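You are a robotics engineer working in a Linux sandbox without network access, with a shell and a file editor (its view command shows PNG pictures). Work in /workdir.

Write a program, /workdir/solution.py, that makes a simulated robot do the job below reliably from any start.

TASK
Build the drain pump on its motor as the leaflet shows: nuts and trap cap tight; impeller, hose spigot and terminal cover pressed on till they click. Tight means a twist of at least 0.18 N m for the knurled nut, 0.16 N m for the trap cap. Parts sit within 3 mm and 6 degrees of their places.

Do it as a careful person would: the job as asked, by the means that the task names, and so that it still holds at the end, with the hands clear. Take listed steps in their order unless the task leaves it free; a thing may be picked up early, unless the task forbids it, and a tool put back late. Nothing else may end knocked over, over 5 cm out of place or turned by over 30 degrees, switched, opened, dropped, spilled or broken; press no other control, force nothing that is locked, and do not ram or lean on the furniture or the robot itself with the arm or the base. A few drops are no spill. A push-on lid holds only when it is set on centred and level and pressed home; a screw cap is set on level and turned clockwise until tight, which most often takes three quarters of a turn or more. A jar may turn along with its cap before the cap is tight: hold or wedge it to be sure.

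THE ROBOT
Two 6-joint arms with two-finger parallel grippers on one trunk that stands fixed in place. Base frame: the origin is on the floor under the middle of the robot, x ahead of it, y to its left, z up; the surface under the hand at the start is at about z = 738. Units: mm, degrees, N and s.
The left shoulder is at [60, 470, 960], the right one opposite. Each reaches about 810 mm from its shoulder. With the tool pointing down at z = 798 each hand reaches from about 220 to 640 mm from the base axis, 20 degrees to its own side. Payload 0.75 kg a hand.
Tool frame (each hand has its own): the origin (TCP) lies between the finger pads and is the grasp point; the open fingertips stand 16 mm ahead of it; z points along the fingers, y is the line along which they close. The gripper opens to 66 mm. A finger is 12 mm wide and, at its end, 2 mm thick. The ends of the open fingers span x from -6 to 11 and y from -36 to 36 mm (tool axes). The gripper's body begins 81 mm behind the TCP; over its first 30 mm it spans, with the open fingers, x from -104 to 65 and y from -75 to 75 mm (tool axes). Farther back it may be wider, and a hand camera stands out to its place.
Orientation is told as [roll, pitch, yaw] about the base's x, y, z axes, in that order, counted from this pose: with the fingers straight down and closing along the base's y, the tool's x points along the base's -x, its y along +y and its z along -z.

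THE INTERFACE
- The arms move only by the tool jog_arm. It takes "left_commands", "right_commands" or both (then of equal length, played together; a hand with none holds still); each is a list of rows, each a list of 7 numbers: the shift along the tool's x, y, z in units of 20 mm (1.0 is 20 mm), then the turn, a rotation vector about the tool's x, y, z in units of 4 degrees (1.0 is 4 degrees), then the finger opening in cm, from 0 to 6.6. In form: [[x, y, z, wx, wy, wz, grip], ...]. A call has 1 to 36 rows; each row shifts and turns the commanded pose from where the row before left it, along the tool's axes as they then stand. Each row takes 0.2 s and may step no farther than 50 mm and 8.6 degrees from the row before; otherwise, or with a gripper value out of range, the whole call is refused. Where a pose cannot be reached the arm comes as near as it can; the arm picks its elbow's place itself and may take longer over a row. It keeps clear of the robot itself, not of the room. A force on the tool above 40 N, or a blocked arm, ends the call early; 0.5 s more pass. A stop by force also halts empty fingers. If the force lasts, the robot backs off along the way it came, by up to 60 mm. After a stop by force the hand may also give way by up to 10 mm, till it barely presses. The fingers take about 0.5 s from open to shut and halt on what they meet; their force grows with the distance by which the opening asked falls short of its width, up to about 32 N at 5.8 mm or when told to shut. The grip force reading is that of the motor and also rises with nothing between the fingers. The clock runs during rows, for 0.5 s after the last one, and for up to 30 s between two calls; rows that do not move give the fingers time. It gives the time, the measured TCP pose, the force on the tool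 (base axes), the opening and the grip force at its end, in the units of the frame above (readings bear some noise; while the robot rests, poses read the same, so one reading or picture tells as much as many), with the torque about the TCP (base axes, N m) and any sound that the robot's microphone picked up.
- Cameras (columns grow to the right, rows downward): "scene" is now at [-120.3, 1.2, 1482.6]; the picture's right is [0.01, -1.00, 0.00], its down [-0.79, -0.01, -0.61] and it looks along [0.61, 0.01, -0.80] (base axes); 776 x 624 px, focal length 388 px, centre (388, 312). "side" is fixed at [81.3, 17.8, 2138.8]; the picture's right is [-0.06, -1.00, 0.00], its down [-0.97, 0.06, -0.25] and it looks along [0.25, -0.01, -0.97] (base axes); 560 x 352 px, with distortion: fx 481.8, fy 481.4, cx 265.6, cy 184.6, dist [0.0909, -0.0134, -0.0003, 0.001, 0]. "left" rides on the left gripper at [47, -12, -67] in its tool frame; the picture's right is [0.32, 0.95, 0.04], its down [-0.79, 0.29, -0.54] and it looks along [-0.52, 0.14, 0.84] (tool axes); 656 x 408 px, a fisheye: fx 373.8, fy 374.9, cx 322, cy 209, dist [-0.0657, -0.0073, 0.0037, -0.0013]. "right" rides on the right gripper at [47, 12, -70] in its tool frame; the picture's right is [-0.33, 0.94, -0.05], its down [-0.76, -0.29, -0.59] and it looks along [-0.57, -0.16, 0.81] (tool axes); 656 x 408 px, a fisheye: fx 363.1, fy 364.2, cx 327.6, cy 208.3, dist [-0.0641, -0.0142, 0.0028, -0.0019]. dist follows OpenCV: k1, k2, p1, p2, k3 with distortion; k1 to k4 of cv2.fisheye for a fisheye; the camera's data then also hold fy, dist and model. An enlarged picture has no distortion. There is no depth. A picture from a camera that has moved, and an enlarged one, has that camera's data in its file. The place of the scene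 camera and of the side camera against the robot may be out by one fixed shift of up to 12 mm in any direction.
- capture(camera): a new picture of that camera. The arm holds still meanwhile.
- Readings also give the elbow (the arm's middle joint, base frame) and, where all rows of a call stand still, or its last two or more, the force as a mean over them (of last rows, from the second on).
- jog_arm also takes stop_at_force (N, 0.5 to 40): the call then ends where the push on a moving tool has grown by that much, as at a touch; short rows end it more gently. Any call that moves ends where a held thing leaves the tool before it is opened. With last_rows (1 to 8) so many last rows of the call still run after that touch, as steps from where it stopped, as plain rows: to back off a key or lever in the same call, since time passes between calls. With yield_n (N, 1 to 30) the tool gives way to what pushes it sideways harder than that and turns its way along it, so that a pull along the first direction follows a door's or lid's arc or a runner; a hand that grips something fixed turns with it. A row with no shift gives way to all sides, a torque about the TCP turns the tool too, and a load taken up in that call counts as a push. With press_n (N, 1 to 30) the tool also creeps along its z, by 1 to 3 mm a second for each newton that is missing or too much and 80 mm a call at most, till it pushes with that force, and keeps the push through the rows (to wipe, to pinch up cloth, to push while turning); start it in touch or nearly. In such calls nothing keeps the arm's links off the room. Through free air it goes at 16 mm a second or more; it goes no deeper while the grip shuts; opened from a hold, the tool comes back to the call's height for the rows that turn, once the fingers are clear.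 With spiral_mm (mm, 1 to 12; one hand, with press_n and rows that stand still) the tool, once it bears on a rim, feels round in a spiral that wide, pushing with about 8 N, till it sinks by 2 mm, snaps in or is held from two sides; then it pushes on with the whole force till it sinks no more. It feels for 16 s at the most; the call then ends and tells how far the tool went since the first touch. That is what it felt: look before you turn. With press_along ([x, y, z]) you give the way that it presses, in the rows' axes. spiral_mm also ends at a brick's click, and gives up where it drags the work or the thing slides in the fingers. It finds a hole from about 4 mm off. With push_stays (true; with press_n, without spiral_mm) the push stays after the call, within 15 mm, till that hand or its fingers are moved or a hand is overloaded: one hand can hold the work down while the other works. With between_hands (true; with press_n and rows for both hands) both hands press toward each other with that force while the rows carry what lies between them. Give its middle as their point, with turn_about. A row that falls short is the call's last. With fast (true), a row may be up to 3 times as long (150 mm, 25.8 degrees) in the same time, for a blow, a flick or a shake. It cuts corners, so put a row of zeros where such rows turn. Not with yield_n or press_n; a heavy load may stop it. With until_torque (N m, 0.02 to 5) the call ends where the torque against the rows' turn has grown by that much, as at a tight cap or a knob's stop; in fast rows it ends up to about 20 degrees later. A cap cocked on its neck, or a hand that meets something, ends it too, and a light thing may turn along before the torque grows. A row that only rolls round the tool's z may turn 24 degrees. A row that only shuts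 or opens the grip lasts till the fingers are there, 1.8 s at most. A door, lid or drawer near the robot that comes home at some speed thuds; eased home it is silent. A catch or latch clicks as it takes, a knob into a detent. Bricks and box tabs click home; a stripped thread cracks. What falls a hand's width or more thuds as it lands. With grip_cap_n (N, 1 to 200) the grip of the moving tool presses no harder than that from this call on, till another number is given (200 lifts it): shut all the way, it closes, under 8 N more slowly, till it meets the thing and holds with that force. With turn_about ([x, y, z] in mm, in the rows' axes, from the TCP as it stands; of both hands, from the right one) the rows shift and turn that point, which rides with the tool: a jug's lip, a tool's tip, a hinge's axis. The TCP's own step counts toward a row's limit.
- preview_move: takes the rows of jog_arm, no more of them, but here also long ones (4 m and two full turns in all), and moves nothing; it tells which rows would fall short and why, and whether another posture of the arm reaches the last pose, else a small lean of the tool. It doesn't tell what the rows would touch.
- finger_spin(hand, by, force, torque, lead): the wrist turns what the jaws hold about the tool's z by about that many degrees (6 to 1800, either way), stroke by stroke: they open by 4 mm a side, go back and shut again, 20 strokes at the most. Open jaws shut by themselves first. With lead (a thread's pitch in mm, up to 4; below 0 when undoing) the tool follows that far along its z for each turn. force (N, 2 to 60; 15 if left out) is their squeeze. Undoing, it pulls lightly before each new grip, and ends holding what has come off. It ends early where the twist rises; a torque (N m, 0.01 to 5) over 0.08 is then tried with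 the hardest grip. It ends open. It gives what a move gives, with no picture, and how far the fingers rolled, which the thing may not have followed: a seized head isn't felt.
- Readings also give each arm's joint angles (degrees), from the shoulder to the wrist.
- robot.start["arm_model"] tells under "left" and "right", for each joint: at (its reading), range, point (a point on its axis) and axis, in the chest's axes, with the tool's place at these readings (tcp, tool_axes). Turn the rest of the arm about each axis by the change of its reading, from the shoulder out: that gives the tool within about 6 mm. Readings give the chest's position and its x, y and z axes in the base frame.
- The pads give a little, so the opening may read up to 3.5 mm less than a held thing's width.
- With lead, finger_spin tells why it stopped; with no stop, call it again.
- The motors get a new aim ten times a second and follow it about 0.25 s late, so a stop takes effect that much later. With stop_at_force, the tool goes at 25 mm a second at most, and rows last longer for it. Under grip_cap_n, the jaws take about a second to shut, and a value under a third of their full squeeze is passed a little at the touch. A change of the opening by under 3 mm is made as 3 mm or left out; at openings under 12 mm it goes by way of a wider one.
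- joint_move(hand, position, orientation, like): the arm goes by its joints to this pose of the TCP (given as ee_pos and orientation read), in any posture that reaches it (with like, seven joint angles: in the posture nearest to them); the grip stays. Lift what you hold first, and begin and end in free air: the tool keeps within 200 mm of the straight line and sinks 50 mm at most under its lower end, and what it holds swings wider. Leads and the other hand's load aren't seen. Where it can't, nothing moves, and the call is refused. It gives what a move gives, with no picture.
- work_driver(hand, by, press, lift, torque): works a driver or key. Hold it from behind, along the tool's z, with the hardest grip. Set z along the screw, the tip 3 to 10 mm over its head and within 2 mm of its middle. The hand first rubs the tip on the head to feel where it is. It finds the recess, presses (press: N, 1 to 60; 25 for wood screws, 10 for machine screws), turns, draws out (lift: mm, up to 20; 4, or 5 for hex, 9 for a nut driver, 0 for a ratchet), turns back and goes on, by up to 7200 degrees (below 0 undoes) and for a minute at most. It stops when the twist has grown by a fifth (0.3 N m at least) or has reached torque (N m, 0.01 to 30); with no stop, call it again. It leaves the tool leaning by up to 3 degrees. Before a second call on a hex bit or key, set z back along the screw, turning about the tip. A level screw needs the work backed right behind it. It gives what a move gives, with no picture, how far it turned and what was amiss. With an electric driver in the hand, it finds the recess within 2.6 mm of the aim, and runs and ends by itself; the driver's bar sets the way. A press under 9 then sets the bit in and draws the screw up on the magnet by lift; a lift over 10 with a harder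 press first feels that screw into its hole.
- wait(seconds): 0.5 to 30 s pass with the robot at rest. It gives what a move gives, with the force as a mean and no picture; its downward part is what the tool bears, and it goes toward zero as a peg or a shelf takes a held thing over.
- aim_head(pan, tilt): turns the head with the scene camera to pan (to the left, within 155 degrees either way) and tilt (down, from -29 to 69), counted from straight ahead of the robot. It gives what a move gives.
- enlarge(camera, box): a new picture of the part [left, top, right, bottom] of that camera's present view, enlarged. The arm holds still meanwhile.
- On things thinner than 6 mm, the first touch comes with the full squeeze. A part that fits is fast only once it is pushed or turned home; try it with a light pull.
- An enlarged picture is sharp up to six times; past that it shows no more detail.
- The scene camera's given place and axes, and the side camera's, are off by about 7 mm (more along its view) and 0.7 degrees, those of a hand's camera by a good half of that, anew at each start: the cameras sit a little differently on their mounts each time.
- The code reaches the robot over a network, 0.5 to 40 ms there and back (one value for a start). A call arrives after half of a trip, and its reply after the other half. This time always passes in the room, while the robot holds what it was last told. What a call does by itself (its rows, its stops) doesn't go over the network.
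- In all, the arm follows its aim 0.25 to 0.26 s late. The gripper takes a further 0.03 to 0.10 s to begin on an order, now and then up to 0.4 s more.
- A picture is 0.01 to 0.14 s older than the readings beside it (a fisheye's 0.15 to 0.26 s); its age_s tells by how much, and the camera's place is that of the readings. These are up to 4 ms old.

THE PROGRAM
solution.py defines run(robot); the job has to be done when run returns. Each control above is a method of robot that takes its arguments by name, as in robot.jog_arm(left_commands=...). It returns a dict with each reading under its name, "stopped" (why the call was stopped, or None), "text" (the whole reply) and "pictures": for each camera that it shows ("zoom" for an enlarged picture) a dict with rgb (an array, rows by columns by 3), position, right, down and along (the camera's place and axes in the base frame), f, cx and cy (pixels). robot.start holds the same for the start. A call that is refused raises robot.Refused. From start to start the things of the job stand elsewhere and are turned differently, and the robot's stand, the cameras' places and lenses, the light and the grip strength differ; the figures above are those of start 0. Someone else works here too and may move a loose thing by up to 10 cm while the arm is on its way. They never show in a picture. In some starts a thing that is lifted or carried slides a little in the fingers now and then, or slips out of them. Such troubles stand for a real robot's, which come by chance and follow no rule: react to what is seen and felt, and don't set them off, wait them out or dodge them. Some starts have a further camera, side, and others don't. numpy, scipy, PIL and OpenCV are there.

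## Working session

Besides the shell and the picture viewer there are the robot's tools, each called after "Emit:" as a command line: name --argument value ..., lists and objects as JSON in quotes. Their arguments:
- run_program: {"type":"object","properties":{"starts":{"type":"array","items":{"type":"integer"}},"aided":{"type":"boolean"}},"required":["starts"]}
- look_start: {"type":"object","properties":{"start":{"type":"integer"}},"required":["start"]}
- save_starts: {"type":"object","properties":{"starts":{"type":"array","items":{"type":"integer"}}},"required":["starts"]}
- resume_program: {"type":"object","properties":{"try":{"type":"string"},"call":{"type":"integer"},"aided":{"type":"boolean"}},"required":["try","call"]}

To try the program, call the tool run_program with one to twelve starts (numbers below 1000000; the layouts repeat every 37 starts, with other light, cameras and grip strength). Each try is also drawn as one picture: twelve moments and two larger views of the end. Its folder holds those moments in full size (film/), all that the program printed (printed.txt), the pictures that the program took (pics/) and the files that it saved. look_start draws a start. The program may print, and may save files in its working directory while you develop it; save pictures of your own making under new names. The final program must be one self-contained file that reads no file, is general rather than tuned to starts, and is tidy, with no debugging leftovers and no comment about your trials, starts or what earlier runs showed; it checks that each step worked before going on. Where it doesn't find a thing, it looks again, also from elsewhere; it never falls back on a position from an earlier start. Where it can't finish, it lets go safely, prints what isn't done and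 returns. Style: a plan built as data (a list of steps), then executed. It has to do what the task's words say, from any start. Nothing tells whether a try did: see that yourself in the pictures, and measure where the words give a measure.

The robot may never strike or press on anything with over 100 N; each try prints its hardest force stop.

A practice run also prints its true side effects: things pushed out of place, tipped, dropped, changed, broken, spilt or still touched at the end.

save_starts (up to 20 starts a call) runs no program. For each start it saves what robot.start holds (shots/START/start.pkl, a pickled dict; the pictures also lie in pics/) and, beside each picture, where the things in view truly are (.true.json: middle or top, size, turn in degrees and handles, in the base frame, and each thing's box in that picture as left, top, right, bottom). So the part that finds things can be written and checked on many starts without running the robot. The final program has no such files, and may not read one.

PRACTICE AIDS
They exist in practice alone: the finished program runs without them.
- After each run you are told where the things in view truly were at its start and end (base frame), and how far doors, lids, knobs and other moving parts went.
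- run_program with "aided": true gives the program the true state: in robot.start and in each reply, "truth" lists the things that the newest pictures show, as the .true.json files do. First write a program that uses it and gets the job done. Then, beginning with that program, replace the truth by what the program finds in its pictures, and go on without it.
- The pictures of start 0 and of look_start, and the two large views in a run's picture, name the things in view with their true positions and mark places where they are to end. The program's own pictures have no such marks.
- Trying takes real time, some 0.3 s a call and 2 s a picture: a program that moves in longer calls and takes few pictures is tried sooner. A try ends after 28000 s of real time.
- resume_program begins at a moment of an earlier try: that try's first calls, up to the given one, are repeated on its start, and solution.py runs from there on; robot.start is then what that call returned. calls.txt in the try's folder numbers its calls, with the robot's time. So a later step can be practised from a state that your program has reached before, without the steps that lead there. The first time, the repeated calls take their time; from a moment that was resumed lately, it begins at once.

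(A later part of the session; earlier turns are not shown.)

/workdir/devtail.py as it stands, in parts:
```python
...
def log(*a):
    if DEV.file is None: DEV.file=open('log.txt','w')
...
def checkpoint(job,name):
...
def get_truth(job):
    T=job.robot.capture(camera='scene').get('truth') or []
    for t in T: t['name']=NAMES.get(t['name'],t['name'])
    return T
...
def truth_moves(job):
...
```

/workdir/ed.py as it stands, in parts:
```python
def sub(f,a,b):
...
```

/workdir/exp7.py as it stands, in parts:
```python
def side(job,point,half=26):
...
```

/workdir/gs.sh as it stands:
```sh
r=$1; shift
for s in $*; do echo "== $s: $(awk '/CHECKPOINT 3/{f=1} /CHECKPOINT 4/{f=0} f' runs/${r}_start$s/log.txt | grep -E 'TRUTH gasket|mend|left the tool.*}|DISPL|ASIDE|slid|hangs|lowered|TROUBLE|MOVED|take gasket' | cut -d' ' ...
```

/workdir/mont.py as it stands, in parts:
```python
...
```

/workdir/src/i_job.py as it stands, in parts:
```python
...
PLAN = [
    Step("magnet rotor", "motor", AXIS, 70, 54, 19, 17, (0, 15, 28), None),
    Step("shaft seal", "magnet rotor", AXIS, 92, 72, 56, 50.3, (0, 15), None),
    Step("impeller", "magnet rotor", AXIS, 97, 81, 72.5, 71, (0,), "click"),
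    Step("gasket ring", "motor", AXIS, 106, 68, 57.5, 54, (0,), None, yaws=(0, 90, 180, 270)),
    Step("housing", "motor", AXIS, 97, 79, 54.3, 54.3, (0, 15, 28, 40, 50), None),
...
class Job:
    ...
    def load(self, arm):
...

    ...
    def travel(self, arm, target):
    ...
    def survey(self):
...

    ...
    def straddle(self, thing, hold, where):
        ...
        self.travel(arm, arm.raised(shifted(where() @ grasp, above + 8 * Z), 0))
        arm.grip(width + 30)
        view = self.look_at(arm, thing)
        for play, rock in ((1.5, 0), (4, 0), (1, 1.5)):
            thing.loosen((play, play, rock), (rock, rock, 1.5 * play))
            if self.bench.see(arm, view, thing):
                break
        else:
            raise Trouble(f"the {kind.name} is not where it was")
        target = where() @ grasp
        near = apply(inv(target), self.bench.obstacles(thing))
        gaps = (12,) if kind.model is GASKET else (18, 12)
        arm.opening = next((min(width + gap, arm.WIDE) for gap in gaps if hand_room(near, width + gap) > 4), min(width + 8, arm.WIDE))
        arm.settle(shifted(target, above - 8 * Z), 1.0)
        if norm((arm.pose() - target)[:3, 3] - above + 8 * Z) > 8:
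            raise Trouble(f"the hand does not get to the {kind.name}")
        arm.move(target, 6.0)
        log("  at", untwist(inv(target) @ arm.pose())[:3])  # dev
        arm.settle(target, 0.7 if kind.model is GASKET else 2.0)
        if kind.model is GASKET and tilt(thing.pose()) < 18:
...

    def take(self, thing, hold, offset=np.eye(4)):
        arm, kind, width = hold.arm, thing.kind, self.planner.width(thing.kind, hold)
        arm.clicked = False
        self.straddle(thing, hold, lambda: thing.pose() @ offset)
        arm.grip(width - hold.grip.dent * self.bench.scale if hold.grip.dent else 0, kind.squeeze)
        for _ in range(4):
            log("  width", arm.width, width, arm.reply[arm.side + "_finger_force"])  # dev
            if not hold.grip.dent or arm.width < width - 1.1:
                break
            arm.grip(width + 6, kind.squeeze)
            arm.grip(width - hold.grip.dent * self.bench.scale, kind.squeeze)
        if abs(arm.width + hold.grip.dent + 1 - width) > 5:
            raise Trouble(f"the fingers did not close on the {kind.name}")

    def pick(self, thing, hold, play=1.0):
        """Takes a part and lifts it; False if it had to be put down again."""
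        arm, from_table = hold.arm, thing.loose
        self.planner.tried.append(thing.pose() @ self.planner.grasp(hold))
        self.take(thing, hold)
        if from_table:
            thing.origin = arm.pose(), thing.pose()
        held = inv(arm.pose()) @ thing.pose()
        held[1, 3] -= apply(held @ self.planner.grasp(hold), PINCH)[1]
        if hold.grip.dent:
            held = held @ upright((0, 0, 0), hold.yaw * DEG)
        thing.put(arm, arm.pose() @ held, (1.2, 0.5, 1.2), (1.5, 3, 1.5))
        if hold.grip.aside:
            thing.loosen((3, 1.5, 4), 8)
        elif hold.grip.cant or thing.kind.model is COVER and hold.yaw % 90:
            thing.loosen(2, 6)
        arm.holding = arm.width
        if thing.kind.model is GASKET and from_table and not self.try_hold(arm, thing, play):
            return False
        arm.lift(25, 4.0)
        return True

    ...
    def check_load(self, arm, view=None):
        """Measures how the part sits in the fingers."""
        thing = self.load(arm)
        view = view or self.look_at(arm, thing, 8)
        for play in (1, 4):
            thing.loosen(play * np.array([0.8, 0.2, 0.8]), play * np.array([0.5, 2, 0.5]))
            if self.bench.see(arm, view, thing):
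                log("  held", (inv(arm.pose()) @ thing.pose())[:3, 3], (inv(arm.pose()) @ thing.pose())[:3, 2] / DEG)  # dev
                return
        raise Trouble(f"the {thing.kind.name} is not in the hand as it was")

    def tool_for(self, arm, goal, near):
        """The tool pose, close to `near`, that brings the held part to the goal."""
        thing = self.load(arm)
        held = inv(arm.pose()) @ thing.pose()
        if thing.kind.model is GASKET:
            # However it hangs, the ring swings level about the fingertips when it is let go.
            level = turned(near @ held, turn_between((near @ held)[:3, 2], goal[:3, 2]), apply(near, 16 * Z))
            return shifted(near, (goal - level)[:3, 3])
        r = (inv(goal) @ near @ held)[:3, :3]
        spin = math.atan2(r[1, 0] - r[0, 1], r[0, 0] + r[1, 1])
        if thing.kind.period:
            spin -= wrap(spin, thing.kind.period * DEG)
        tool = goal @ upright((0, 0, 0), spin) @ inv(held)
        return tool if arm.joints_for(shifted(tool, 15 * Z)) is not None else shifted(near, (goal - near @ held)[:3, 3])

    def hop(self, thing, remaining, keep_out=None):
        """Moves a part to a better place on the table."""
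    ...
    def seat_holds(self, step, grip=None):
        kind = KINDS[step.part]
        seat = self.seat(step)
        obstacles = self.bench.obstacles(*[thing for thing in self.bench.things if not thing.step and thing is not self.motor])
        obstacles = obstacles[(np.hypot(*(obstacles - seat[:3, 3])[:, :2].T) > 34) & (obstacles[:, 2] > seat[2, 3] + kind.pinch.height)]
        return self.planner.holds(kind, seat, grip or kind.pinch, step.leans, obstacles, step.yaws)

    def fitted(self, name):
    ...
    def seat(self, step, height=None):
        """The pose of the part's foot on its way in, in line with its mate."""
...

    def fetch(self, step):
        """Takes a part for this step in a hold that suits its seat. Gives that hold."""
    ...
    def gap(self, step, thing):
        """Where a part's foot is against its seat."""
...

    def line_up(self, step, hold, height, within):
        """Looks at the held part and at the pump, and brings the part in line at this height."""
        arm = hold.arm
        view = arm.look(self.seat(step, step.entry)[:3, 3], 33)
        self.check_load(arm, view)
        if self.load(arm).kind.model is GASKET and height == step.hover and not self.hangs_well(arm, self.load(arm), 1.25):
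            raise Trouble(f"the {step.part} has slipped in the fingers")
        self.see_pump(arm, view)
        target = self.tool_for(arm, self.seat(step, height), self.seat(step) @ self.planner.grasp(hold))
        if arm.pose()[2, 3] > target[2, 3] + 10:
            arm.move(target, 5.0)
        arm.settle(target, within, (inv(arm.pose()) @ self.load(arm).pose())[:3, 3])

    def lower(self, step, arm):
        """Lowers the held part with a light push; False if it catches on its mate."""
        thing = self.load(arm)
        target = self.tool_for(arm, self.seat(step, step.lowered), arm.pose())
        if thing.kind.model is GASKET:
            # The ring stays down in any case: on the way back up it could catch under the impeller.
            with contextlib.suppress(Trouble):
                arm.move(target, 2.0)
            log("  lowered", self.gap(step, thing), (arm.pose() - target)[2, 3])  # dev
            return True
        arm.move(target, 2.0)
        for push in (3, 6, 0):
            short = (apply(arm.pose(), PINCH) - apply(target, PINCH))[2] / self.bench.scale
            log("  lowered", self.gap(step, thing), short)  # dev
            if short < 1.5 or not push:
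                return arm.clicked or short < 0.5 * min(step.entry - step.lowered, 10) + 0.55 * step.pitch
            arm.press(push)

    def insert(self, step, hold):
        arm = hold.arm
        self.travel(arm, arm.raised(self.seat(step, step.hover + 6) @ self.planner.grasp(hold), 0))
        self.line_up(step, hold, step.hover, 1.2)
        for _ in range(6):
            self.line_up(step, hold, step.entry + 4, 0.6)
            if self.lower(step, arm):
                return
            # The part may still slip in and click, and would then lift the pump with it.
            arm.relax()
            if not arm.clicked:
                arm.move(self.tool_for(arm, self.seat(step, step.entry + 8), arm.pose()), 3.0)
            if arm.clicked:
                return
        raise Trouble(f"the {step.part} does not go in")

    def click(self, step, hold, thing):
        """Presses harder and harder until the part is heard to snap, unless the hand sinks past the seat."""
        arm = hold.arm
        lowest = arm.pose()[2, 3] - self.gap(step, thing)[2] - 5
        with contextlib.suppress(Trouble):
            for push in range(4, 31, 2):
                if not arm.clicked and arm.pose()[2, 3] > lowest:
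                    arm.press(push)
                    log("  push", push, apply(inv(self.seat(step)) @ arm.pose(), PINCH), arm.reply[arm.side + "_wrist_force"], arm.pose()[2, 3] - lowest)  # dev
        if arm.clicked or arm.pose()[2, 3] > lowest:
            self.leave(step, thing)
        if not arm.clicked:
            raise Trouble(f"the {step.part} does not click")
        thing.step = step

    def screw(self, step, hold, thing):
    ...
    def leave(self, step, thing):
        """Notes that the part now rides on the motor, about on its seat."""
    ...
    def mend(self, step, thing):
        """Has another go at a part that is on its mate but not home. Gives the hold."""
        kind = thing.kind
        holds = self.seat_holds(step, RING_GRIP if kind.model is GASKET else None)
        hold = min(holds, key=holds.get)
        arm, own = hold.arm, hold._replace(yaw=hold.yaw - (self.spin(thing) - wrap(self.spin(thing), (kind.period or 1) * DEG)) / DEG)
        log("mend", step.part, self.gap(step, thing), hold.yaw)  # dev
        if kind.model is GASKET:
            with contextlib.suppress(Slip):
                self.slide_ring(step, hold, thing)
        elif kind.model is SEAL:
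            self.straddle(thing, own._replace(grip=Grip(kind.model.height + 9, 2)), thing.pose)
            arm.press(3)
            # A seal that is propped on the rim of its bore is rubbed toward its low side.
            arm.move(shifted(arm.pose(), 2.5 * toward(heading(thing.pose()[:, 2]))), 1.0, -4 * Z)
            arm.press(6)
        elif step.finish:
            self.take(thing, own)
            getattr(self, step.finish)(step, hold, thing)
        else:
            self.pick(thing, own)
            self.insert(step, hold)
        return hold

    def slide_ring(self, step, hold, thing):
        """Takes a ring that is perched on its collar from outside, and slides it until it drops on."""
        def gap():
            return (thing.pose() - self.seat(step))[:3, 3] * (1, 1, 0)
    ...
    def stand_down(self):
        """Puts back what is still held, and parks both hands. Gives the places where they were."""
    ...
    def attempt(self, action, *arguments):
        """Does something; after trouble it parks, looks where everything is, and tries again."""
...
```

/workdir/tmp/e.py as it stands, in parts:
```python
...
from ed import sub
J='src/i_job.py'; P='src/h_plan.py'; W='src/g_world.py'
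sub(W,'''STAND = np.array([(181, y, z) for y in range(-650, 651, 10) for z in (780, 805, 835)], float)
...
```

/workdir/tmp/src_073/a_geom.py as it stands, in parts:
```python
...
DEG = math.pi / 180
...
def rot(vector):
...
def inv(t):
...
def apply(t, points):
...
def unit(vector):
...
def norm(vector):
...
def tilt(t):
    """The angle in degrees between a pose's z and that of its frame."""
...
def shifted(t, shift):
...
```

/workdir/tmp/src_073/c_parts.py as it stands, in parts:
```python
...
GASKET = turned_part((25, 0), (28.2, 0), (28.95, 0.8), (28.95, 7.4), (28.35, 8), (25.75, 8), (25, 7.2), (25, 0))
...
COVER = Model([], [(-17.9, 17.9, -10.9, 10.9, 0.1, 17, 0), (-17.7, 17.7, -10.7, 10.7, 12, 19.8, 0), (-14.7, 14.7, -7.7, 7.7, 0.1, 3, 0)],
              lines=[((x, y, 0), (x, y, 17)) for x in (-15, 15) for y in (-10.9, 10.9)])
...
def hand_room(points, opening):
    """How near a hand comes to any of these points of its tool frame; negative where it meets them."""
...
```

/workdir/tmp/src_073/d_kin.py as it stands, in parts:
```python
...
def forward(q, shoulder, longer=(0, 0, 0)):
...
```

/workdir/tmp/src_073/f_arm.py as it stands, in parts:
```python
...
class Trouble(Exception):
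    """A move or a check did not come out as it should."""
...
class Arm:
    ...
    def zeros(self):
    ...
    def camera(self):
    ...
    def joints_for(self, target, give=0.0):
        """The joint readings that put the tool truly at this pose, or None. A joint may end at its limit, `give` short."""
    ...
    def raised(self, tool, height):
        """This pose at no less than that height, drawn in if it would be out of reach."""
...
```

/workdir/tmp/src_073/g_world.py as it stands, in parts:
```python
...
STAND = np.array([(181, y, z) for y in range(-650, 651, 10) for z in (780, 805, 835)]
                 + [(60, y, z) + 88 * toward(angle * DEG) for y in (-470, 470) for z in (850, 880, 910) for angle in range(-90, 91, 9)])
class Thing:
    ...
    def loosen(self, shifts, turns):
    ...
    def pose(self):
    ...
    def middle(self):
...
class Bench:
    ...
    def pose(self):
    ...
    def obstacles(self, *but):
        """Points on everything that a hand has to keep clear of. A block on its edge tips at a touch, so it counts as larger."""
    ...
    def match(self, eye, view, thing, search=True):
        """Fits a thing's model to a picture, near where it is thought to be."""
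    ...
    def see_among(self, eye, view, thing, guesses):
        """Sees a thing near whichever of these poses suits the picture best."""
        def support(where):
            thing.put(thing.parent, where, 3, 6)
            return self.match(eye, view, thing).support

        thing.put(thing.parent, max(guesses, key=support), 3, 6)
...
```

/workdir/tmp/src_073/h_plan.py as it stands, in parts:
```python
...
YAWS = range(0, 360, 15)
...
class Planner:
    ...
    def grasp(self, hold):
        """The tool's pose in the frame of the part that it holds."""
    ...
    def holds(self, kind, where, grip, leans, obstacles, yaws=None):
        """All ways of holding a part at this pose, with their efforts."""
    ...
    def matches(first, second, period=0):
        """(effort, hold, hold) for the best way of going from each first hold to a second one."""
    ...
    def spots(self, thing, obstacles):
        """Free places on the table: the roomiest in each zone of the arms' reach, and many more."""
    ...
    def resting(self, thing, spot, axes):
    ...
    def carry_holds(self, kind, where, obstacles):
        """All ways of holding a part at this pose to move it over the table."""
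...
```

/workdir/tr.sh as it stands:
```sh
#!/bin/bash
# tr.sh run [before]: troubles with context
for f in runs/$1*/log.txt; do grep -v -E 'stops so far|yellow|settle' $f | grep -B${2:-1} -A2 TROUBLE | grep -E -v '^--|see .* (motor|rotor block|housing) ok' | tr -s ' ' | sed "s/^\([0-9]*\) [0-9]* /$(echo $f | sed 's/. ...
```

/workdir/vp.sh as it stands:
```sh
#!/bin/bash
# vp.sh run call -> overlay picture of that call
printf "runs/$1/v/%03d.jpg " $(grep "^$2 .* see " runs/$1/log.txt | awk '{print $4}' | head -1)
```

View /workdir/tmp/g.png

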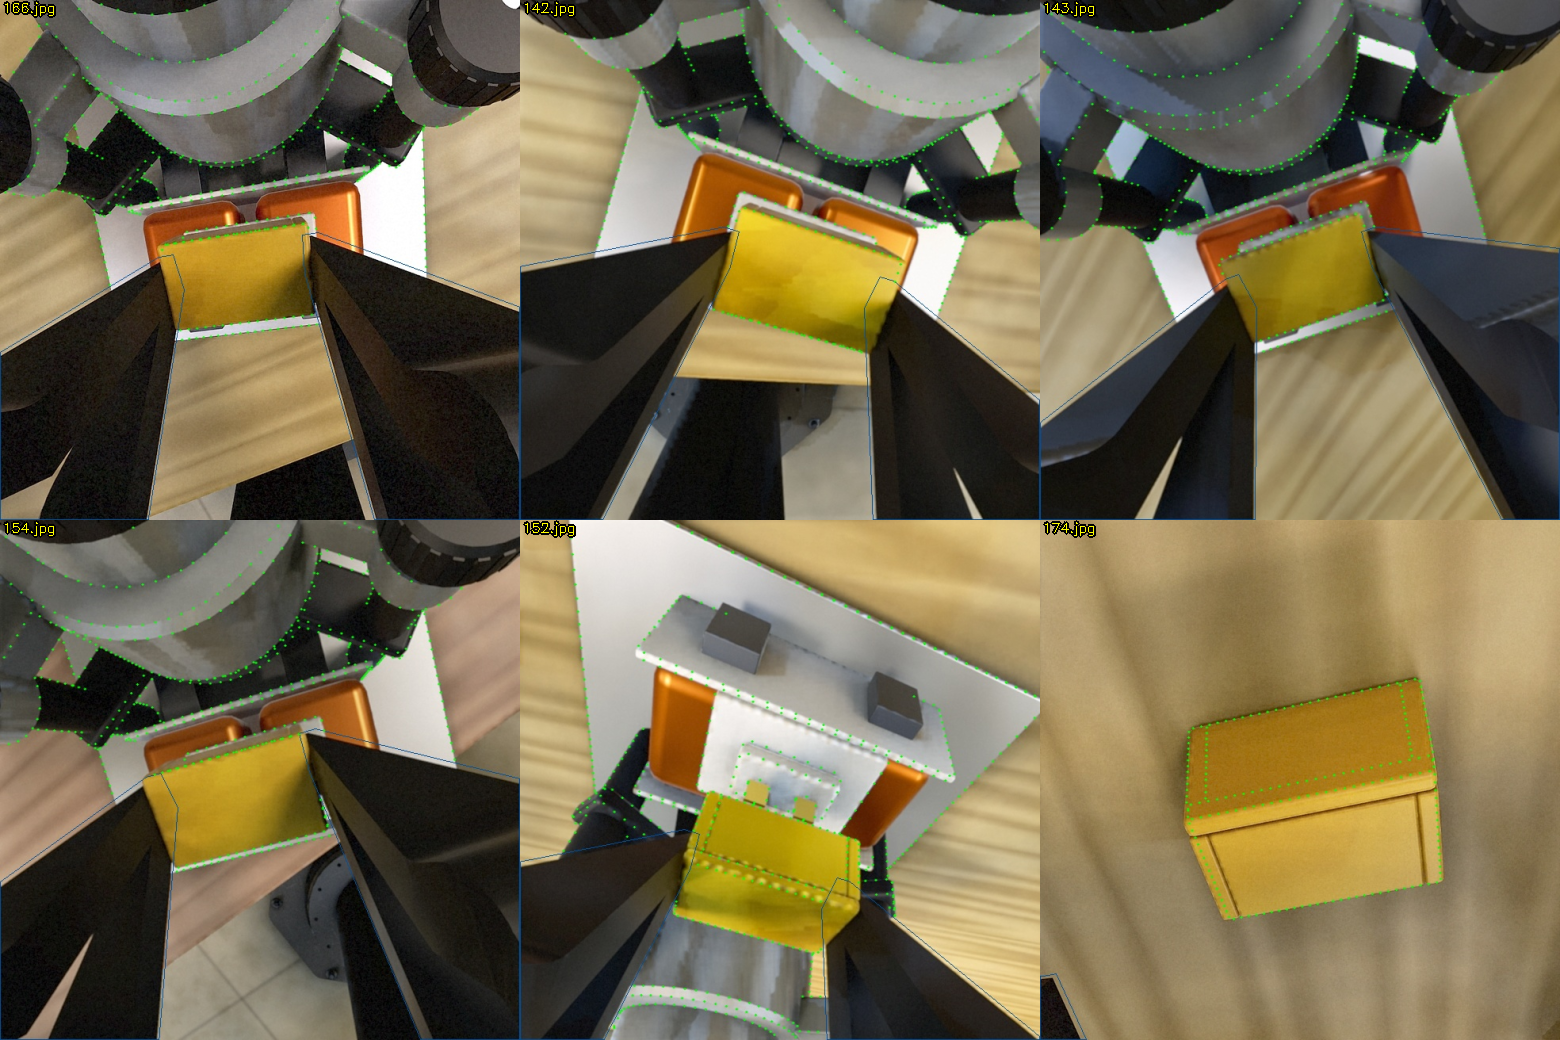

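```bash
cd /workdir && awk '$1>=1268&&$1<=1296' runs/075_start83/log.txt | grep -v yellow | tr -s ' ' | sed 's/ range.*//' | cut -c1-110; grep -E "hop terminal|found terminal" runs/075_start83/log.txt | head -3| cut -c1-140; awk '$1+0>=1272&&$1+0<=1281' runs/075_start83/calls.txt | cut -c1-130; python mont.py 3 400 $(./vp.sh 075_start83 1191; ./vp.sh 075_start83 1257;  ./vp.sh 075_start83 1307)
```

```text
1268 1667 lowered [-4.14 3.56 8.4 ] 7.59
1269 1668 lowered [-4.25 3.55 8.32] 7.5
1270 1669 lowered [-4.35 3.52 8.33] 7.5
1272 1671 TROUBLE the terminal cover does not go in
1291 1698 see 172 motor ok 0.77 566 [-1.3 0.5 0.6 0.1 -0.3 -1. ]
1291 1698 see 172 rotor block ok 0.82 122 [ 0.5 -0.4 -0.7 -0.9 -0. -0.4]
1291 1698 see 172 terminal cover NO 0.17 75 [ 0.1 -13. 0.1 1.2 0.3 -0.7]
1291 1698 see 172 terminal cover ok 0.66 75 [ 1.4 0.2 -0.7 -1.7 0. -0.3]
1291 1698 found terminal cover 1.47 [ 511.65 -245.06 743.89] 0.0
1296 1706 see 173 motor ok 0.8 611 [ 0.1 0.2 0.1 0.2 0. -0. ]
1296 1706 take terminal cover right 20 90 (14, 22, 3.0, 0, 0, 0)
11 6 found terminal cover 1.59 [ 375.91 -201.11  746.32] 0.0
61 101 hop terminal cover [ 376.81 -202.31  743.95] [ 438.   -312.    734.21] [0. 0. 1.] (0, 270, Grip(height=12, width=22, ahead=3.0, dent=
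1291 1698 found terminal cover 1.47 [ 511.65 -245.06  743.89] 0.0
1272 1670.8 s jog_arm
1273 1670.8 s capture
1274 1671.7 s jog_arm
1275 1674.4 s jog_arm
1276 1682.2 s jog_arm
1277 1683.9 s jog_arm
1278 1688.2 s jog_arm
1279 1689.2 s jog_arm
1280 1690.3 s jog_arm
1281 1692.7 s jog_arm
```

View /workdir/tmp/g.png

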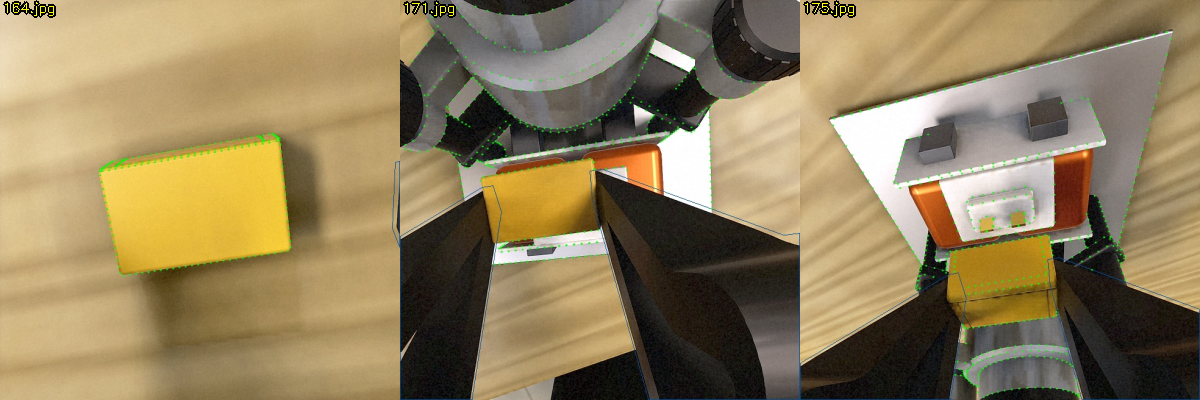

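```bash
cd /workdir && python - <<'E'
from ed import sub
sub('src/i_job.py','''(1.2, 0.5, 1.2), (1.5, 3, 1.5))''','''(1.2, 0.5, 1.2), (1.5, 3, 1.5) if hold.lean >= 0 else (1, 0.5, 1.5))''')
sub('src/i_job.py','''        for play in (1, 4):
            thing.loosen(play * np.array([0.8, 0.2, 0.8]), play * np.array([0.5, 2, 0.5]))
''','''        # Seen along its axis, a part does not show how it has swivelled.
        aslant = norm(np.cross(unit(thing.middle() - arm.camera()[:3, 3]), thing.pose()[:3, 2])) > 0.37
        for play in (1, 4):
            thing.loosen(play * np.array([0.8, 0.2, 0.8]), play * np.array([0.5, 2, 0.5]) * (aslant or play > 1 or thing.kind.model is GASKET))
''')
sub('src/i_job.py','''        return self.planner.holds(kind, seat, grip or kind.pinch, step.leans, obstacles, step.yaws)
''','''        holds = self.planner.holds(kind, seat, grip or kind.pinch, step.leans, obstacles, step.yaws)
        # Where the hand leans back, the part hides its seat from the camera.
        return {hold: effort + 3 * (hold.lean < 0) for hold, effort in holds.items()}
''')
sub('src/i_job.py','''            raise Trouble(f"the {kind.name} is not where it was")
''','''            raise Trouble(f"the {kind.name} is not where it was")
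        if kind.model is COVER and thing.loose:
            self.check_face(arm, view, thing)
''')
sub('src/i_job.py','''    def take(self, thing, hold, offset=np.eye(4)):
''','''    def check_face(self, arm, view, thing):
        """Tells from near by on which of its four long faces the cover lies."""
        axes = thing.pose()[:3, :3]
        self.bench.see_among(arm, view, thing, [self.planner.resting(thing, thing.middle()[:2], axes @ rot(X * roll * DEG)) for roll in YAWS[::6]])
        if thing.pose()[:3, 2] @ axes[:, 2] < 0.7:
            raise Trouble(f"the {thing.kind.name} lies on another face")

    def take(self, thing, hold, offset=np.eye(4)):
''')
sub('src/g_world.py','''            return self.match(eye, view, thing).support
''','''            log("  among", tilt(where), self.match(eye, view, thing).support)  # dev
            return self.match(eye, view, thing).support
''')
sub('src/i_job.py','''        return tool if arm.joints_for(shifted(tool, 15 * Z)) is not None else shifted(near, (goal - near @ held)[:3, 3])''',
'''        q = arm.joints_for(shifted(tool, 15 * Z))
        if q is None or hand_room(apply(inv(forward(q, arm.shoulder)), STAND + 15 * Z), arm.WIDE) < 7:
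            return shifted(near, (goal - near @ held)[:3, 3])
        return tool''')
E
cat > exp21.py <<'E'
def experiment(robot):
    job=Job(robot); job.attempt(job.prepare); job.attempt(job.arrange); checkpoint(job,'q')
    for k in range(5):
        step=PLAN[12]._replace(leans=(20,) if k%2 else (-20,))
        if not job.seat_holds(step): step=PLAN[12]._replace(leans=(20,-20))
        log('ROUND',k)
        def one():
            hold=job.fetch(step); job.insert(step,hold); log('IN',hold.lean,hold.arm.clicked)
            if hold.arm.clicked: raise KeyError
        job.attempt(one); job.stand_down(); truth_moves(job)
    th=[t for t in job.bench.things if t.kind.model is COVER][0]
    log('ROUND side'); ob=job.bench.obstacles(th); picks=job.planner.carry_holds(th.kind,th.pose(),ob); W=[]
    for spot in np.vstack(job.planner.spots(th,ob))[:14]:
        for yaw in range(0,360,45):
            where=job.planner.resting(th,spot,rot(Z*yaw*DEG)@rot(X*90*DEG))
            W+=[(*m,where) for m in job.planner.matches(picks,job.planner.carry_holds(th.kind,where,ob),180)]
    e,pick,place,where=min(W,key=lambda w:w[0]); job.planner.first_hop=lambda *a:(pick,where,place)
    job.hop(th,None); del job.planner.first_hop
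    job.bench.things.remove(th); job.bench.fallen.clear(); job.survey(); log('TRUE',[(t['tilt'],t['centre']) for t in get_truth(job) if t['name']=='terminal cover'])
    job.attempt(job.fit,PLAN[12]); job.stand_down()
E
python build.py all devtail.py exp21.py "run=guarded(spied(experiment))"
```

```text
import ok 2180 lines
```

Emit:
run_program --starts '[82,83,87,79]' --aided true

```text
start 82: the program ran to its end; ended at 240 s after 147 calls; force stops 1, the hardest at 49 N; side effects: dp motor is still touched; dp cover is still touched; picture: runs/076_start82/film.png
truly, at the start (base frame, mm): pump motor middle [454.0, -77.0, 800.0], turned 14.0 degrees; magnet rotor middle [326.0, 16.0, 777.0], turned -54.0 degrees; shaft seal middle [312.0, -24.0, 754.0]; gasket ring middle [610.0, 303.0, 751.0]; pump housing middle [476.0, 107.0, 782.0], turned -115.0 degrees; check valve middle [232.0, -267.0, 759.0], turned -57.0 degrees; coin strainer middle [618.0, -354.0, 766.0], turned 12.0 degrees; impeller middle [324.0, 423.0, 757.0], turned 105.0 degrees; knurled nut middle [344.0, -293.0, 754.0], turned -7.0 degrees; knurled nut middle [475.0, -410.0, 754.0], turned -30.0 degrees; knurled nut middle [392.0, -519.0, 754.0], turned 166.0 degrees; hose spigot middle [302.0, -383.0, 762.0], turned -90.0 degrees; trap cap middle [471.0, -254.0, 760.0], turned -1.0 degrees; terminal cover middle [575.0, -193.0, 756.0], turned 65.0 degrees; rotor block middle [368.0, 159.0, 756.0], turned -136.0 degrees
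truly, at the end (base frame, mm): pump motor middle [489.0, -502.0, 823.0], turned 122.0 degrees; magnet rotor middle [326.0, 16.0, 777.0], turned -54.0 degrees; shaft seal middle [312.0, -24.0, 754.0]; gasket ring middle [610.0, 303.0, 751.0]; pump housing middle [476.0, 107.0, 782.0], turned -115.0 degrees; check valve middle [232.0, -267.0, 759.0], turned -57.0 degrees; coin strainer middle [618.0, -354.0, 766.0], turned 12.0 degrees; impeller middle [324.0, 423.0, 757.0], turned 105.0 degrees; knurled nut middle [340.0, -307.0, 754.0], turned -18.0 degrees; knurled nut middle [475.0, -410.0, 754.0], turned -30.0 degrees; knurled nut middle [392.0, -519.0, 754.0], turned 166.0 degrees; hose spigot middle [302.0, -383.0, 762.0], turned -90.0 degrees; trap cap middle [531.0, -447.0, 761.0], turned 53.0 degrees; terminal cover middle [536.0, -473.0, 822.0], turned -57.0 degrees; rubber mount middle [709.0, -542.0, 761.0], turned -53.0 degrees; mount bin middle [728.0, -549.0, 769.0], turned -113.0 degrees
EXC Trouble('the right arm was stopped in row 17 (right hand): the force on the tool passed its limit at 49 N (the readings are from after the stop); the

start 83: the program ran to its end; ended at 260 s after 163 calls; force stops 0; side effects: dp cover is still touched; picture: runs/076_start83/film.png
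truly, at the start (base frame, mm): pump motor middle [426.0, -41.0, 789.0], turned -93.0 degrees; magnet rotor middle [396.0, 230.0, 765.0], turned -138.0 degrees; shaft seal middle [296.0, 420.0, 742.0]; gasket ring middle [435.0, 402.0, 739.0]; pump housing middle [490.0, 173.0, 771.0], turned -7.0 degrees; check valve middle [310.0, 19.0, 747.0], turned -77.0 degrees; coin strainer middle [315.0, -353.0, 754.0], turned -161.0 degrees; impeller middle [317.0, -415.0, 745.0], turned -141.0 degrees; knurled nut middle [558.0, -189.0, 743.0], turned 113.0 degrees; knurled nut middle [367.0, 260.0, 743.0], turned -93.0 degrees; knurled nut middle [550.0, -328.0, 743.0], turned -21.0 degrees; hose spigot middle [490.0, -397.0, 751.0], turned 49.0 degrees; trap cap middle [464.0, -197.0, 749.0], turned -131.0 degrees; terminal cover middle [378.0, -201.0, 744.0], turned 60.0 degrees; rotor block middle [355.0, 154.0, 744.0], turned -55.0 degrees; leaflet middle [772.0, 81.0, 867.0], turned -83.0 degrees
truly, at the end (base frame, mm): pump motor middle [378.0, -110.0, 789.0], turned -105.0 degrees; magnet rotor middle [396.0, 230.0, 765.0], turned -138.0 degrees; shaft seal middle [296.0, 420.0, 742.0]; gasket ring middle [435.0, 402.0, 739.0]; pump housing middle [490.0, 173.0, 771.0], turned -7.0 degrees; check valve middle [521.0, -491.0, 747.0], turned 88.0 degrees; coin strainer middle [315.0, -353.0, 754.0], turned -161.0 degrees; impeller middle [317.0, -415.0, 745.0], turned -141.0 degrees; knurled nut middle [558.0, -189.0, 743.0], turned 113.0 degrees; knurled nut middle [367.0, 260.0, 743.0], turned -93.0 degrees; knurled nut middle [550.0, -328.0, 743.0], turned -21.0 degrees; hose spigot middle [490.0, -397.0, 751.0], turned 49.0 degrees; trap cap middle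 [413.0, -479.0, 749.0], turned -95.0 degrees; terminal cover middle [324.0, -96.0, 788.0], turned -105.0 degrees; rotor block middle [355.0, 154.0, 744.0], turned -55.0 degrees
EXC KeyError()

start 87: the program ran to its end; ended at 693 s after 429 calls; force stops 0; side effects: none; picture: runs/076_start87/film.png
truly, at the start (base frame, mm): pump motor middle [469.0, 41.0, 792.0], turned -90.0 degrees; magnet rotor middle [366.0, 414.0, 765.0], turned -29.0 degrees; shaft seal middle [677.0, -326.0, 739.0]; gasket ring middle [469.0, 336.0, 735.0]; pump housing middle [607.0, 229.0, 771.0], turned -70.0 degrees; check valve middle [511.0, -153.0, 745.0], turned -59.0 degrees; coin strainer middle [277.0, -315.0, 752.0], turned -170.0 degrees; impeller middle [438.0, -139.0, 743.0], turned 115.0 degrees; knurled nut middle [363.0, -122.0, 739.0], turned 161.0 degrees; knurled nut middle [365.0, 147.0, 739.0], turned 137.0 degrees; knurled nut middle [372.0, -334.0, 739.0], turned 131.0 degrees; hose spigot middle [424.0, -244.0, 748.0], turned 145.0 degrees; trap cap middle [613.0, -94.0, 746.0], turned -126.0 degrees; terminal cover middle [453.0, 553.0, 742.0], turned 136.0 degrees; rotor block middle [400.0, 231.0, 763.0], turned -78.0 degrees
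truly, at the end (base frame, mm): pump motor middle [380.0, -86.0, 792.0], turned -105.0 degrees; magnet rotor middle [366.0, 414.0, 765.0], turned -29.0 degrees; shaft seal middle [677.0, -326.0, 739.0]; gasket ring middle [469.0, 336.0, 735.0]; pump housing middle [607.0, 229.0, 771.0], turned -70.0 degrees; check valve middle [511.0, -153.0, 745.0], turned -59.0 degrees; coin strainer middle [277.0, -315.0, 752.0], turned -170.0 degrees; impeller middle [439.0, -418.0, 743.0], turned 105.0 degrees; knurled nut middle [499.0, -335.0, 739.0], turned 146.0 degrees; knurled nut middle [365.0, 147.0, 739.0], turned 137.0 degrees; knurled nut middle [372.0, -334.0, 739.0], turned 131.0 degrees; hose spigot middle [424.0, -244.0, 748.0], turned 145.0 degrees; trap cap middle [613.0, -94.0, 746.0], turned -126.0 degrees; terminal cover middle [319.0, -70.0, 790.0], turned 77.0 degrees; rotor block middle [400.0, 231.0, 763.0], turned -78.0 degrees
Trouble: the terminal cover lies on another face.

start 79: the program ran to its end; ended at 277 s after 176 calls; force stops 0; side effects: dp cover is still touched; picture: runs/076_start79/film.png
truly, at the start (base frame, mm): pump motor middle [405.0, 19.0, 799.0], turned -175.0 degrees; magnet rotor middle [410.0, 352.0, 772.0], turned -111.0 degrees; shaft seal middle [464.0, 457.0, 747.0]; gasket ring middle [580.0, 373.0, 743.0]; pump housing middle [527.0, 228.0, 778.0], turned 99.0 degrees; check valve middle [353.0, -153.0, 753.0], turned -19.0 degrees; coin strainer middle [583.0, 60.0, 760.0], turned 76.0 degrees; impeller middle [400.0, 264.0, 751.0], turned -174.0 degrees; knurled nut middle [409.0, -311.0, 747.0], turned -40.0 degrees; knurled nut middle [332.0, -286.0, 747.0], turned -165.0 degrees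; knurled nut middle [555.0, -202.0, 747.0], turned -127.0 degrees; hose spigot middle [485.0, -200.0, 756.0], turned -147.0 degrees; trap cap middle [275.0, -384.0, 754.0], turned -155.0 degrees; terminal cover middle [539.0, -74.0, 750.0], turned -31.0 degrees; rotor block middle [347.0, 204.0, 750.0], turned -94.0 degrees
truly, at the end (base frame, mm): pump motor middle [341.0, -88.0, 799.0], turned 173.0 degrees; magnet rotor middle [410.0, 352.0, 772.0], turned -111.0 degrees; shaft seal middle [464.0, 457.0, 747.0]; gasket ring middle [580.0, 373.0, 743.0]; pump housing middle [468.0, 155.0, 778.0], turned 105.0 degrees; check valve middle [517.0, -333.0, 753.0], turned -34.0 degrees; coin strainer middle [583.0, 60.0, 760.0], turned 76.0 degrees; impeller middle [400.0, 264.0, 751.0], turned -174.0 degrees; knurled nut middle [409.0, -311.0, 747.0], turned -40.0 degrees; knurled nut middle [332.0, -286.0, 747.0], turned -165.0 degrees; knurled nut middle [555.0, -202.0, 747.0], turned -127.0 degrees; hose spigot middle [485.0, -200.0, 756.0], turned -147.0 degrees; trap cap middle [275.0, -384.0, 754.0], turned -155.0 degrees; terminal cover middle [348.0, -26.0, 798.0], turned 173.0 degrees; rotor block middle [347.0, 204.0, 750.0], turned -94.0 degrees; leaflet middle [752.0, 19.0, 870.0], turned -94.0 degrees
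EXC KeyError()
```

```bash
cd /workdir; for s in 82 83 79 87; do echo "== $s"; awk '/ROUND/{f=1} f' runs/076_start$s/log.txt | grep -E 'ROUND|IN |lowered|among|heard|TROUBLE|MOVED|TRUE|held|found|take|TRUTH' | grep -v 'stops so far' | cut -d' ' -f3- | sed 's/terminal cover//; s/ ([0-9].*//; s/\(\.[0-9]\)[0-9]\([] ]\)/\1\2/g; s/among \([0-9]*\)[.0-9]*/a\1/; s/held \[[^]]*\]/h/' | tr -s ' ' | tr '\n' ';' | sed 's/;ROUND/\nROUND/g; s/\[ /[/g' | cut -c1-800; echo; done
```

```text
== 82
ROUND 0;take right 15 0; a0 0.6; a89 0.49; a179 0.49; a90 0.34; taken 0 0.97; h [-15.9 -0.1 -55.0];take right -20 90; a0 0.58; a89 0.38; a179 0.5; a90 0.39; h [20.8 0.5 -53.3]; h [21.5 0.5 -53.0]; lowered [1.0 -0.6 9.3] 8.68; lowered [1.2 -0.7 9.2] 8.56; lowered [1.5 -0.9 7.7 ] 6.99; h [22.0 0.6 -52.8]; lowered [1.4 -0.1 7.7] 7.02; lowered [1.8 -0.0 7.5] 6.8; lowered [1.9 -0.1 7.2] 6.52; h [22.4 1.3 -52.6]; lowered [-0.2 0.5 3.8] 2.78; lowered [-0.3 0.3 3.3] 2.33; lowered [-0.1 0.1 2.4] 1.35;IN -20 False; ! jog_arm {'heard': 'snap'};

== 83
ROUND 0;take right -20 270; a0 0.69; a90 0.48; a179 0.51; a89 0.43; h [20.1 0.2 -53.6]; h [20.2 0.3 -53.5]; lowered [0.3 0.1 2.9] 1.82; ! jog_arm {'heard': 'snap'}; lowered [0.3 0.2 1.5 ] 0.31;IN -20 True;

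== 79
ROUND 0;take right 28 270; a0 0.66; a90 0.39; a179 0.45; a89 0.4; taken 0 1.0; h [-26.6 -0.0 -50.7];take left -20 90; a0 0.8; a90 0.36; a179 0.54; a89 0.45; h [20. 2.1 -53.6]; h [20.2 2.4 -53.5]; lowered [-0.6 0.3 5.6] 4.13; lowered [-0.6 -0.3 4.5] 3.13; lowered [-0.5 -0.7 4.2] 2.86; h [20.4 2.3 -53.4]; lowered [-1.0 0.3 5.6] 4.16; lowered [-0.9 -0.4 4.7 ] 3.23; ! jog_arm {'heard': 'snap'}; lowered [-0.7 -0.2 4.1] 2.68;IN -20 True;

== 87
ROUND 0;take left -20 270; a0 0.6; a90 0.26; a179 0.49; a89 0.37; h [19.6 -0.3 -53.8]; h [19.6 -0.2 -53.8]; lowered [0.5 0.4 2.8] 1.41;IN -20 False
ROUND 1;take left 20 270; a1 0.7; a90 0.4; a179 0.44; a89 0.37; h [-22.0 0.8 -52.8]; h [-22.3 1.7 -52.7]; lowered [0.3 -0.4 3.3] 1.84; lowered [0.6 -0.8 2.4] 0.98;IN 20 False
ROUND 2;take left -20 270; a0 0.61; a89 0.32; a179 0.48; a90 0.36; h [19.8 -0.7 -53.7]; h [19.8 -0.7 -53.7]; lowered [0.5 0.9 2.6] 1.22;IN -20 False
ROUND 3;take left 20 270; a0 0.69; a90 0.39; a179 0.42; a89 0.34; h [-21.8 0.8 -52.9]; h [-22.1 1.2 -52.8]; lowered [1.8 1.3 8. ] 6.28; lowered [1.5 -0.1 8. ] 6.27; lowered [1.3 -0.5 7.9] 6.16; h [-22.0 1.1 -52.8]; lowered [0.7 -0.8 3.0] 1.61; lowered [1.0 -1.1 2.7] 1.33;IN 20 False
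ROUND 4;take left -20 270; a0 0.61; a89 0.31; a179 0.48; a90 0.37; h [19.8 -1.7 -53.7]; h [19.8 -1.8 -53.7 ]; lowered [0.5 0.2 2.7] 1.32;IN -20 False
ROUND side;take left -40 270; a0 0.75; a90 0.31; a179 0.43; a89 0.25; taken 0 1.0; h [32.8 -2.8 -46.8];found 1.6 [514. 20.9 738.3] 0.0;TRUE [(90, [513.0, 20.0, 743.0])];take left -20 90; a0 0.59; a90 0.51; a179 0.58; a89 0.64;TROUBLE the lies on another face;take left -40 270; a88 0.66; a1 0.33; a91 0.42; a178 0.37; taken 0 0.0; h [35.5 0.5 -44.9];take left 20 270; a0 0.72; a89 0.42; a179 0.43; a90 0.35; h [-21.7 1.0 -53. ]; h [-22.0 1.5 -52.8]; lowered [2.2 1.6 8.3 ] 6.58; lowered [2.4 1.9 7.7] 6.02; lowered [2.2 1.5 7.6] 5.93; h [-22.7 1.0 -52.5]; lowered [1. 0.8 8.1 ] 6.38; lowered [1.3 1.0 7.8 ] 6.09; lowered [1.2 0.5 7.7] 5.99; h [-23.3 0.6 -52.3]; lowered [0.6 1.1 8.0] 6.31; lowered [0.9 1.4 7.8] 6.12; lowered [0.8 1.2 7.7] 6.02; h [-24.2 0.5 -51.9]; lowered [0.9 1.5 7.5] 5.88; lower
```

```bash
cd /workdir && python - <<'E'
from ed import sub
sub('src/i_job.py','''                try:
                    self.insert(step, hold)
                except Trouble:
                    if not hold.arm.clicked:
                        raise
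''','''                self.insert(step, hold)
''')
sub('src/i_job.py','''            thing = self.load(arm)
            if thing and arm.width > arm.holding - 3.5:
''','''            if arm.clicked and self.load(arm):
                self.note_click(self.load(arm))
            thing = self.load(arm)
            if thing and arm.width > arm.holding - 3.5:
''')
sub('src/i_job.py','''        if arm.clicked or arm.pose()[2, 3] > lowest:
            self.leave(step, thing)
        if not arm.clicked:
            raise Trouble(f"the {step.part} does not click")
        thing.step = step
''','''        if arm.clicked:
            return self.note_click(thing)
        if arm.pose()[2, 3] > lowest:
            self.leave(step, thing)
        raise Trouble(f"the {step.part} does not click")

    def note_click(self, thing):
        """Notes that a part which is made to click is now fast on the pump."""
        for step in PLAN:
            if (step.part, step.finish) == (thing.kind.name, "click"):
                self.leave(step, thing)
                thing.step = step
''')
sub('src/i_job.py','''    def line_up(self, step, hold, height, within):''','''    def line_up(self, step, hold, height, within, aside):''')
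sub('src/i_job.py','''self.tool_for(arm, self.seat(step, height), self.seat(step) @ self.planner.grasp(hold))''','''self.tool_for(arm, self.seat(step, height) @ pose(aside), self.seat(step) @ self.planner.grasp(hold))''')
sub('src/i_job.py','''    def lower(self, step, arm):''','''    def lower(self, step, arm, aside):''')
sub('src/i_job.py','''self.tool_for(arm, self.seat(step, step.lowered), arm.pose())''','''self.tool_for(arm, self.seat(step, step.lowered) @ pose(aside), arm.pose())''')
sub('src/i_job.py','''        arm = hold.arm
        self.travel(arm, arm.raised(self.seat(step, step.hover + 6) @ self.planner.grasp(hold), 0))
        self.line_up(step, hold, step.hover, 1.2)
        for _ in range(6):
            self.line_up(step, hold, step.entry + 4, 0.6)
            if self.lower(step, arm):
                return
''','''        """Brings the held part onto its mate. After a miss it aims a little to the other side."""
        arm, aside = hold.arm, np.zeros(3)
        self.travel(arm, arm.raised(self.seat(step, step.hover + 6) @ self.planner.grasp(hold), 0))
        self.line_up(step, hold, step.hover, 1.2, aside)
        for _ in range(9):
            self.line_up(step, hold, step.entry + 4, 0.6, aside)
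            if self.lower(step, arm, aside):
                return
            aside = np.clip(aside - (0.5, 0.5, 0) * self.gap(step, self.load(arm)), -1.5, 1.5)
''')
E
grep -n "def line_up" -A14 src/i_job.py | head -20; sed -n 20,50p src/a_geom.py; ./tr.sh 075_start82 1 8; ./tr.sh 075_start85 4 14; N=70 ./gs.sh 075 83
```

```text
395:    def line_up(self, step, hold, height, within, aside):
396-        """Looks at the held part and at the pump, and brings the part in line at this height."""
397-        arm = hold.arm
398-        view = arm.look(self.seat(step, step.entry)[:3, 3], 33)
399-        self.check_load(arm, view)
400-        if self.load(arm).kind.model is GASKET and height == step.hover and not self.hangs_well(arm, self.load(arm), 1.25):
401-            raise Trouble(f"the {step.part} has slipped in the fingers")
402-        self.see_pump(arm, view)
403-        target = self.tool_for(arm, self.seat(step, height) @ pose(aside), self.seat(step) @ self.planner.grasp(hold))
404-        if arm.pose()[2, 3] > target[2, 3] + 10:
405-            arm.move(target, 5.0)
406-        arm.settle(target, within, (inv(arm.pose()) @ self.load(arm).pose())[:3, 3])
407-
408-    def lower(self, step, arm, aside):
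409-        """Lowers the held part with a light push; False if it catches on its mate."""
    return cv2.Rodrigues(np.asarray(vector, float))[0]


def rotvec(matrix):
    return Rotation.from_matrix(matrix[:3, :3]).as_rotvec()


def pose(position=(0, 0, 0), rotation=None):
    result = np.eye(4)
    result[:3, 3] = position
    if rotation is not None:
        result[:3, :3] = rotation
    return result


def inv(t):
    return pose(-t[:3, :3].T @ t[:3, 3], t[:3, :3].T)


def apply(t, points):
    return np.asarray(points, float) @ t[:3, :3].T + t[:3, 3]


def unit(vector):
    return vector / (np.linalg.norm(vector, axis=-1, keepdims=True) + 1e-12)


def norm(vector):
    return float(np.linalg.norm(vector))


82: 258 see 39 gasket ring NO 0.0 451 [0. 0. 0. 0. 0. 0.]
82: 258 TROUBLE the gasket ring is not where it was
82: 259 MOVED gasket ring [278.0, 472.0, 1060.0] tilt None by 546.22
82: 291 ! jog_arm {'stopped': 'stopped in row 2 (left hand): the held thing left the tool; the commanded pose is now the measured 
82: 291 TROUBLE the left arm was stopped in row 2 (left hand): the held thing left the tool; the commanded pose is now the measure
85: 61 take knurled nut left 0 345 (12.5, 25, 3.0, 0, 0, 0)
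85: 65 see 15 knurled nut NO 0.05 343 [-8.6 4.3 -1.4 -1.4 -0.8 -0.2]
85: 65 see 15 knurled nut NO 0.05 331 [-10.8 3.1 -0.7 -0.3 -0.7 -0.1]
85: 65 see 15 knurled nut NO 0.02 312 [-11.1 4.4 -0.1 -0.2 -0.1 -0. ]
85: 65 TROUBLE the knurled nut is not where it was
85: 66 MOVED knurled nut [361.0, 154.0, 739.0] tilt 0 by 56.08
85: 899 seated True [ 0.14 -0.09 0.23] 0.92
85: 903 see 125 motor NO 0.38 15 [-0.2 -0.3 -0.2 -0.1 -0. 0.3]
85: 903 see 125 motor NO 0.21 37 [ 1.8 3.1 -0.2 0.2 0.1 -2.9]
85: 903 see 125 motor NO 0.31 23 [ 1.8 2.3 -0.3 0.8 -0.7 -0.7]
85: 903 TROUBLE the motor is not where it was
85: 917 see 126 rotor block NO 0.82 98 [ 2.2 -0.1 0.1 0.1 0.3 0.5]
== 83: Tleft 0 315;h[-0.1 2.0 4.1];Tright 0 135;h[-2. -3.2 4.0];h[1.2 -1.9 4.3]; lowered [0.6 -0.9 4.8] -0.56; TRUTH [-4.4 2.8 2.6] ;mend [-4.1 2.5 3.0] 90;Tright 0 90;DROP; TRUTH [-1.3 4.8 2.6] ;mend [-1.0 4.3 2.3] 90;Tright 0 90;DROP; TRUTH [-2.6 5.5 2.6] ;TROUBLE the is not on its seat;mend [-2. 5.7 2.8] 90;Tright 0 90;DROP; TRUTH [-2. 8.9 2.6] ;mend [-2.3 7.8 3.6] 90;Tright 0 90;DROP; TRUTH [-1.5 11.2 2.6] ;mend [-1.4 9.9 3.2] 90;Tright 0 90; slid [-0.2 -0.2 -0.0]; slid [0.4 -0.6 -0.0]; slid [0.1 0.0 -0.6]; TRUTH [-0.5 2.7 0.5] ;TROUBLE the is not on its seat;mend [-0.1 2.0 0.0] 90;Tright 0 90;DROP; TRUTH [-1.3 1.4 0.5] ;
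```

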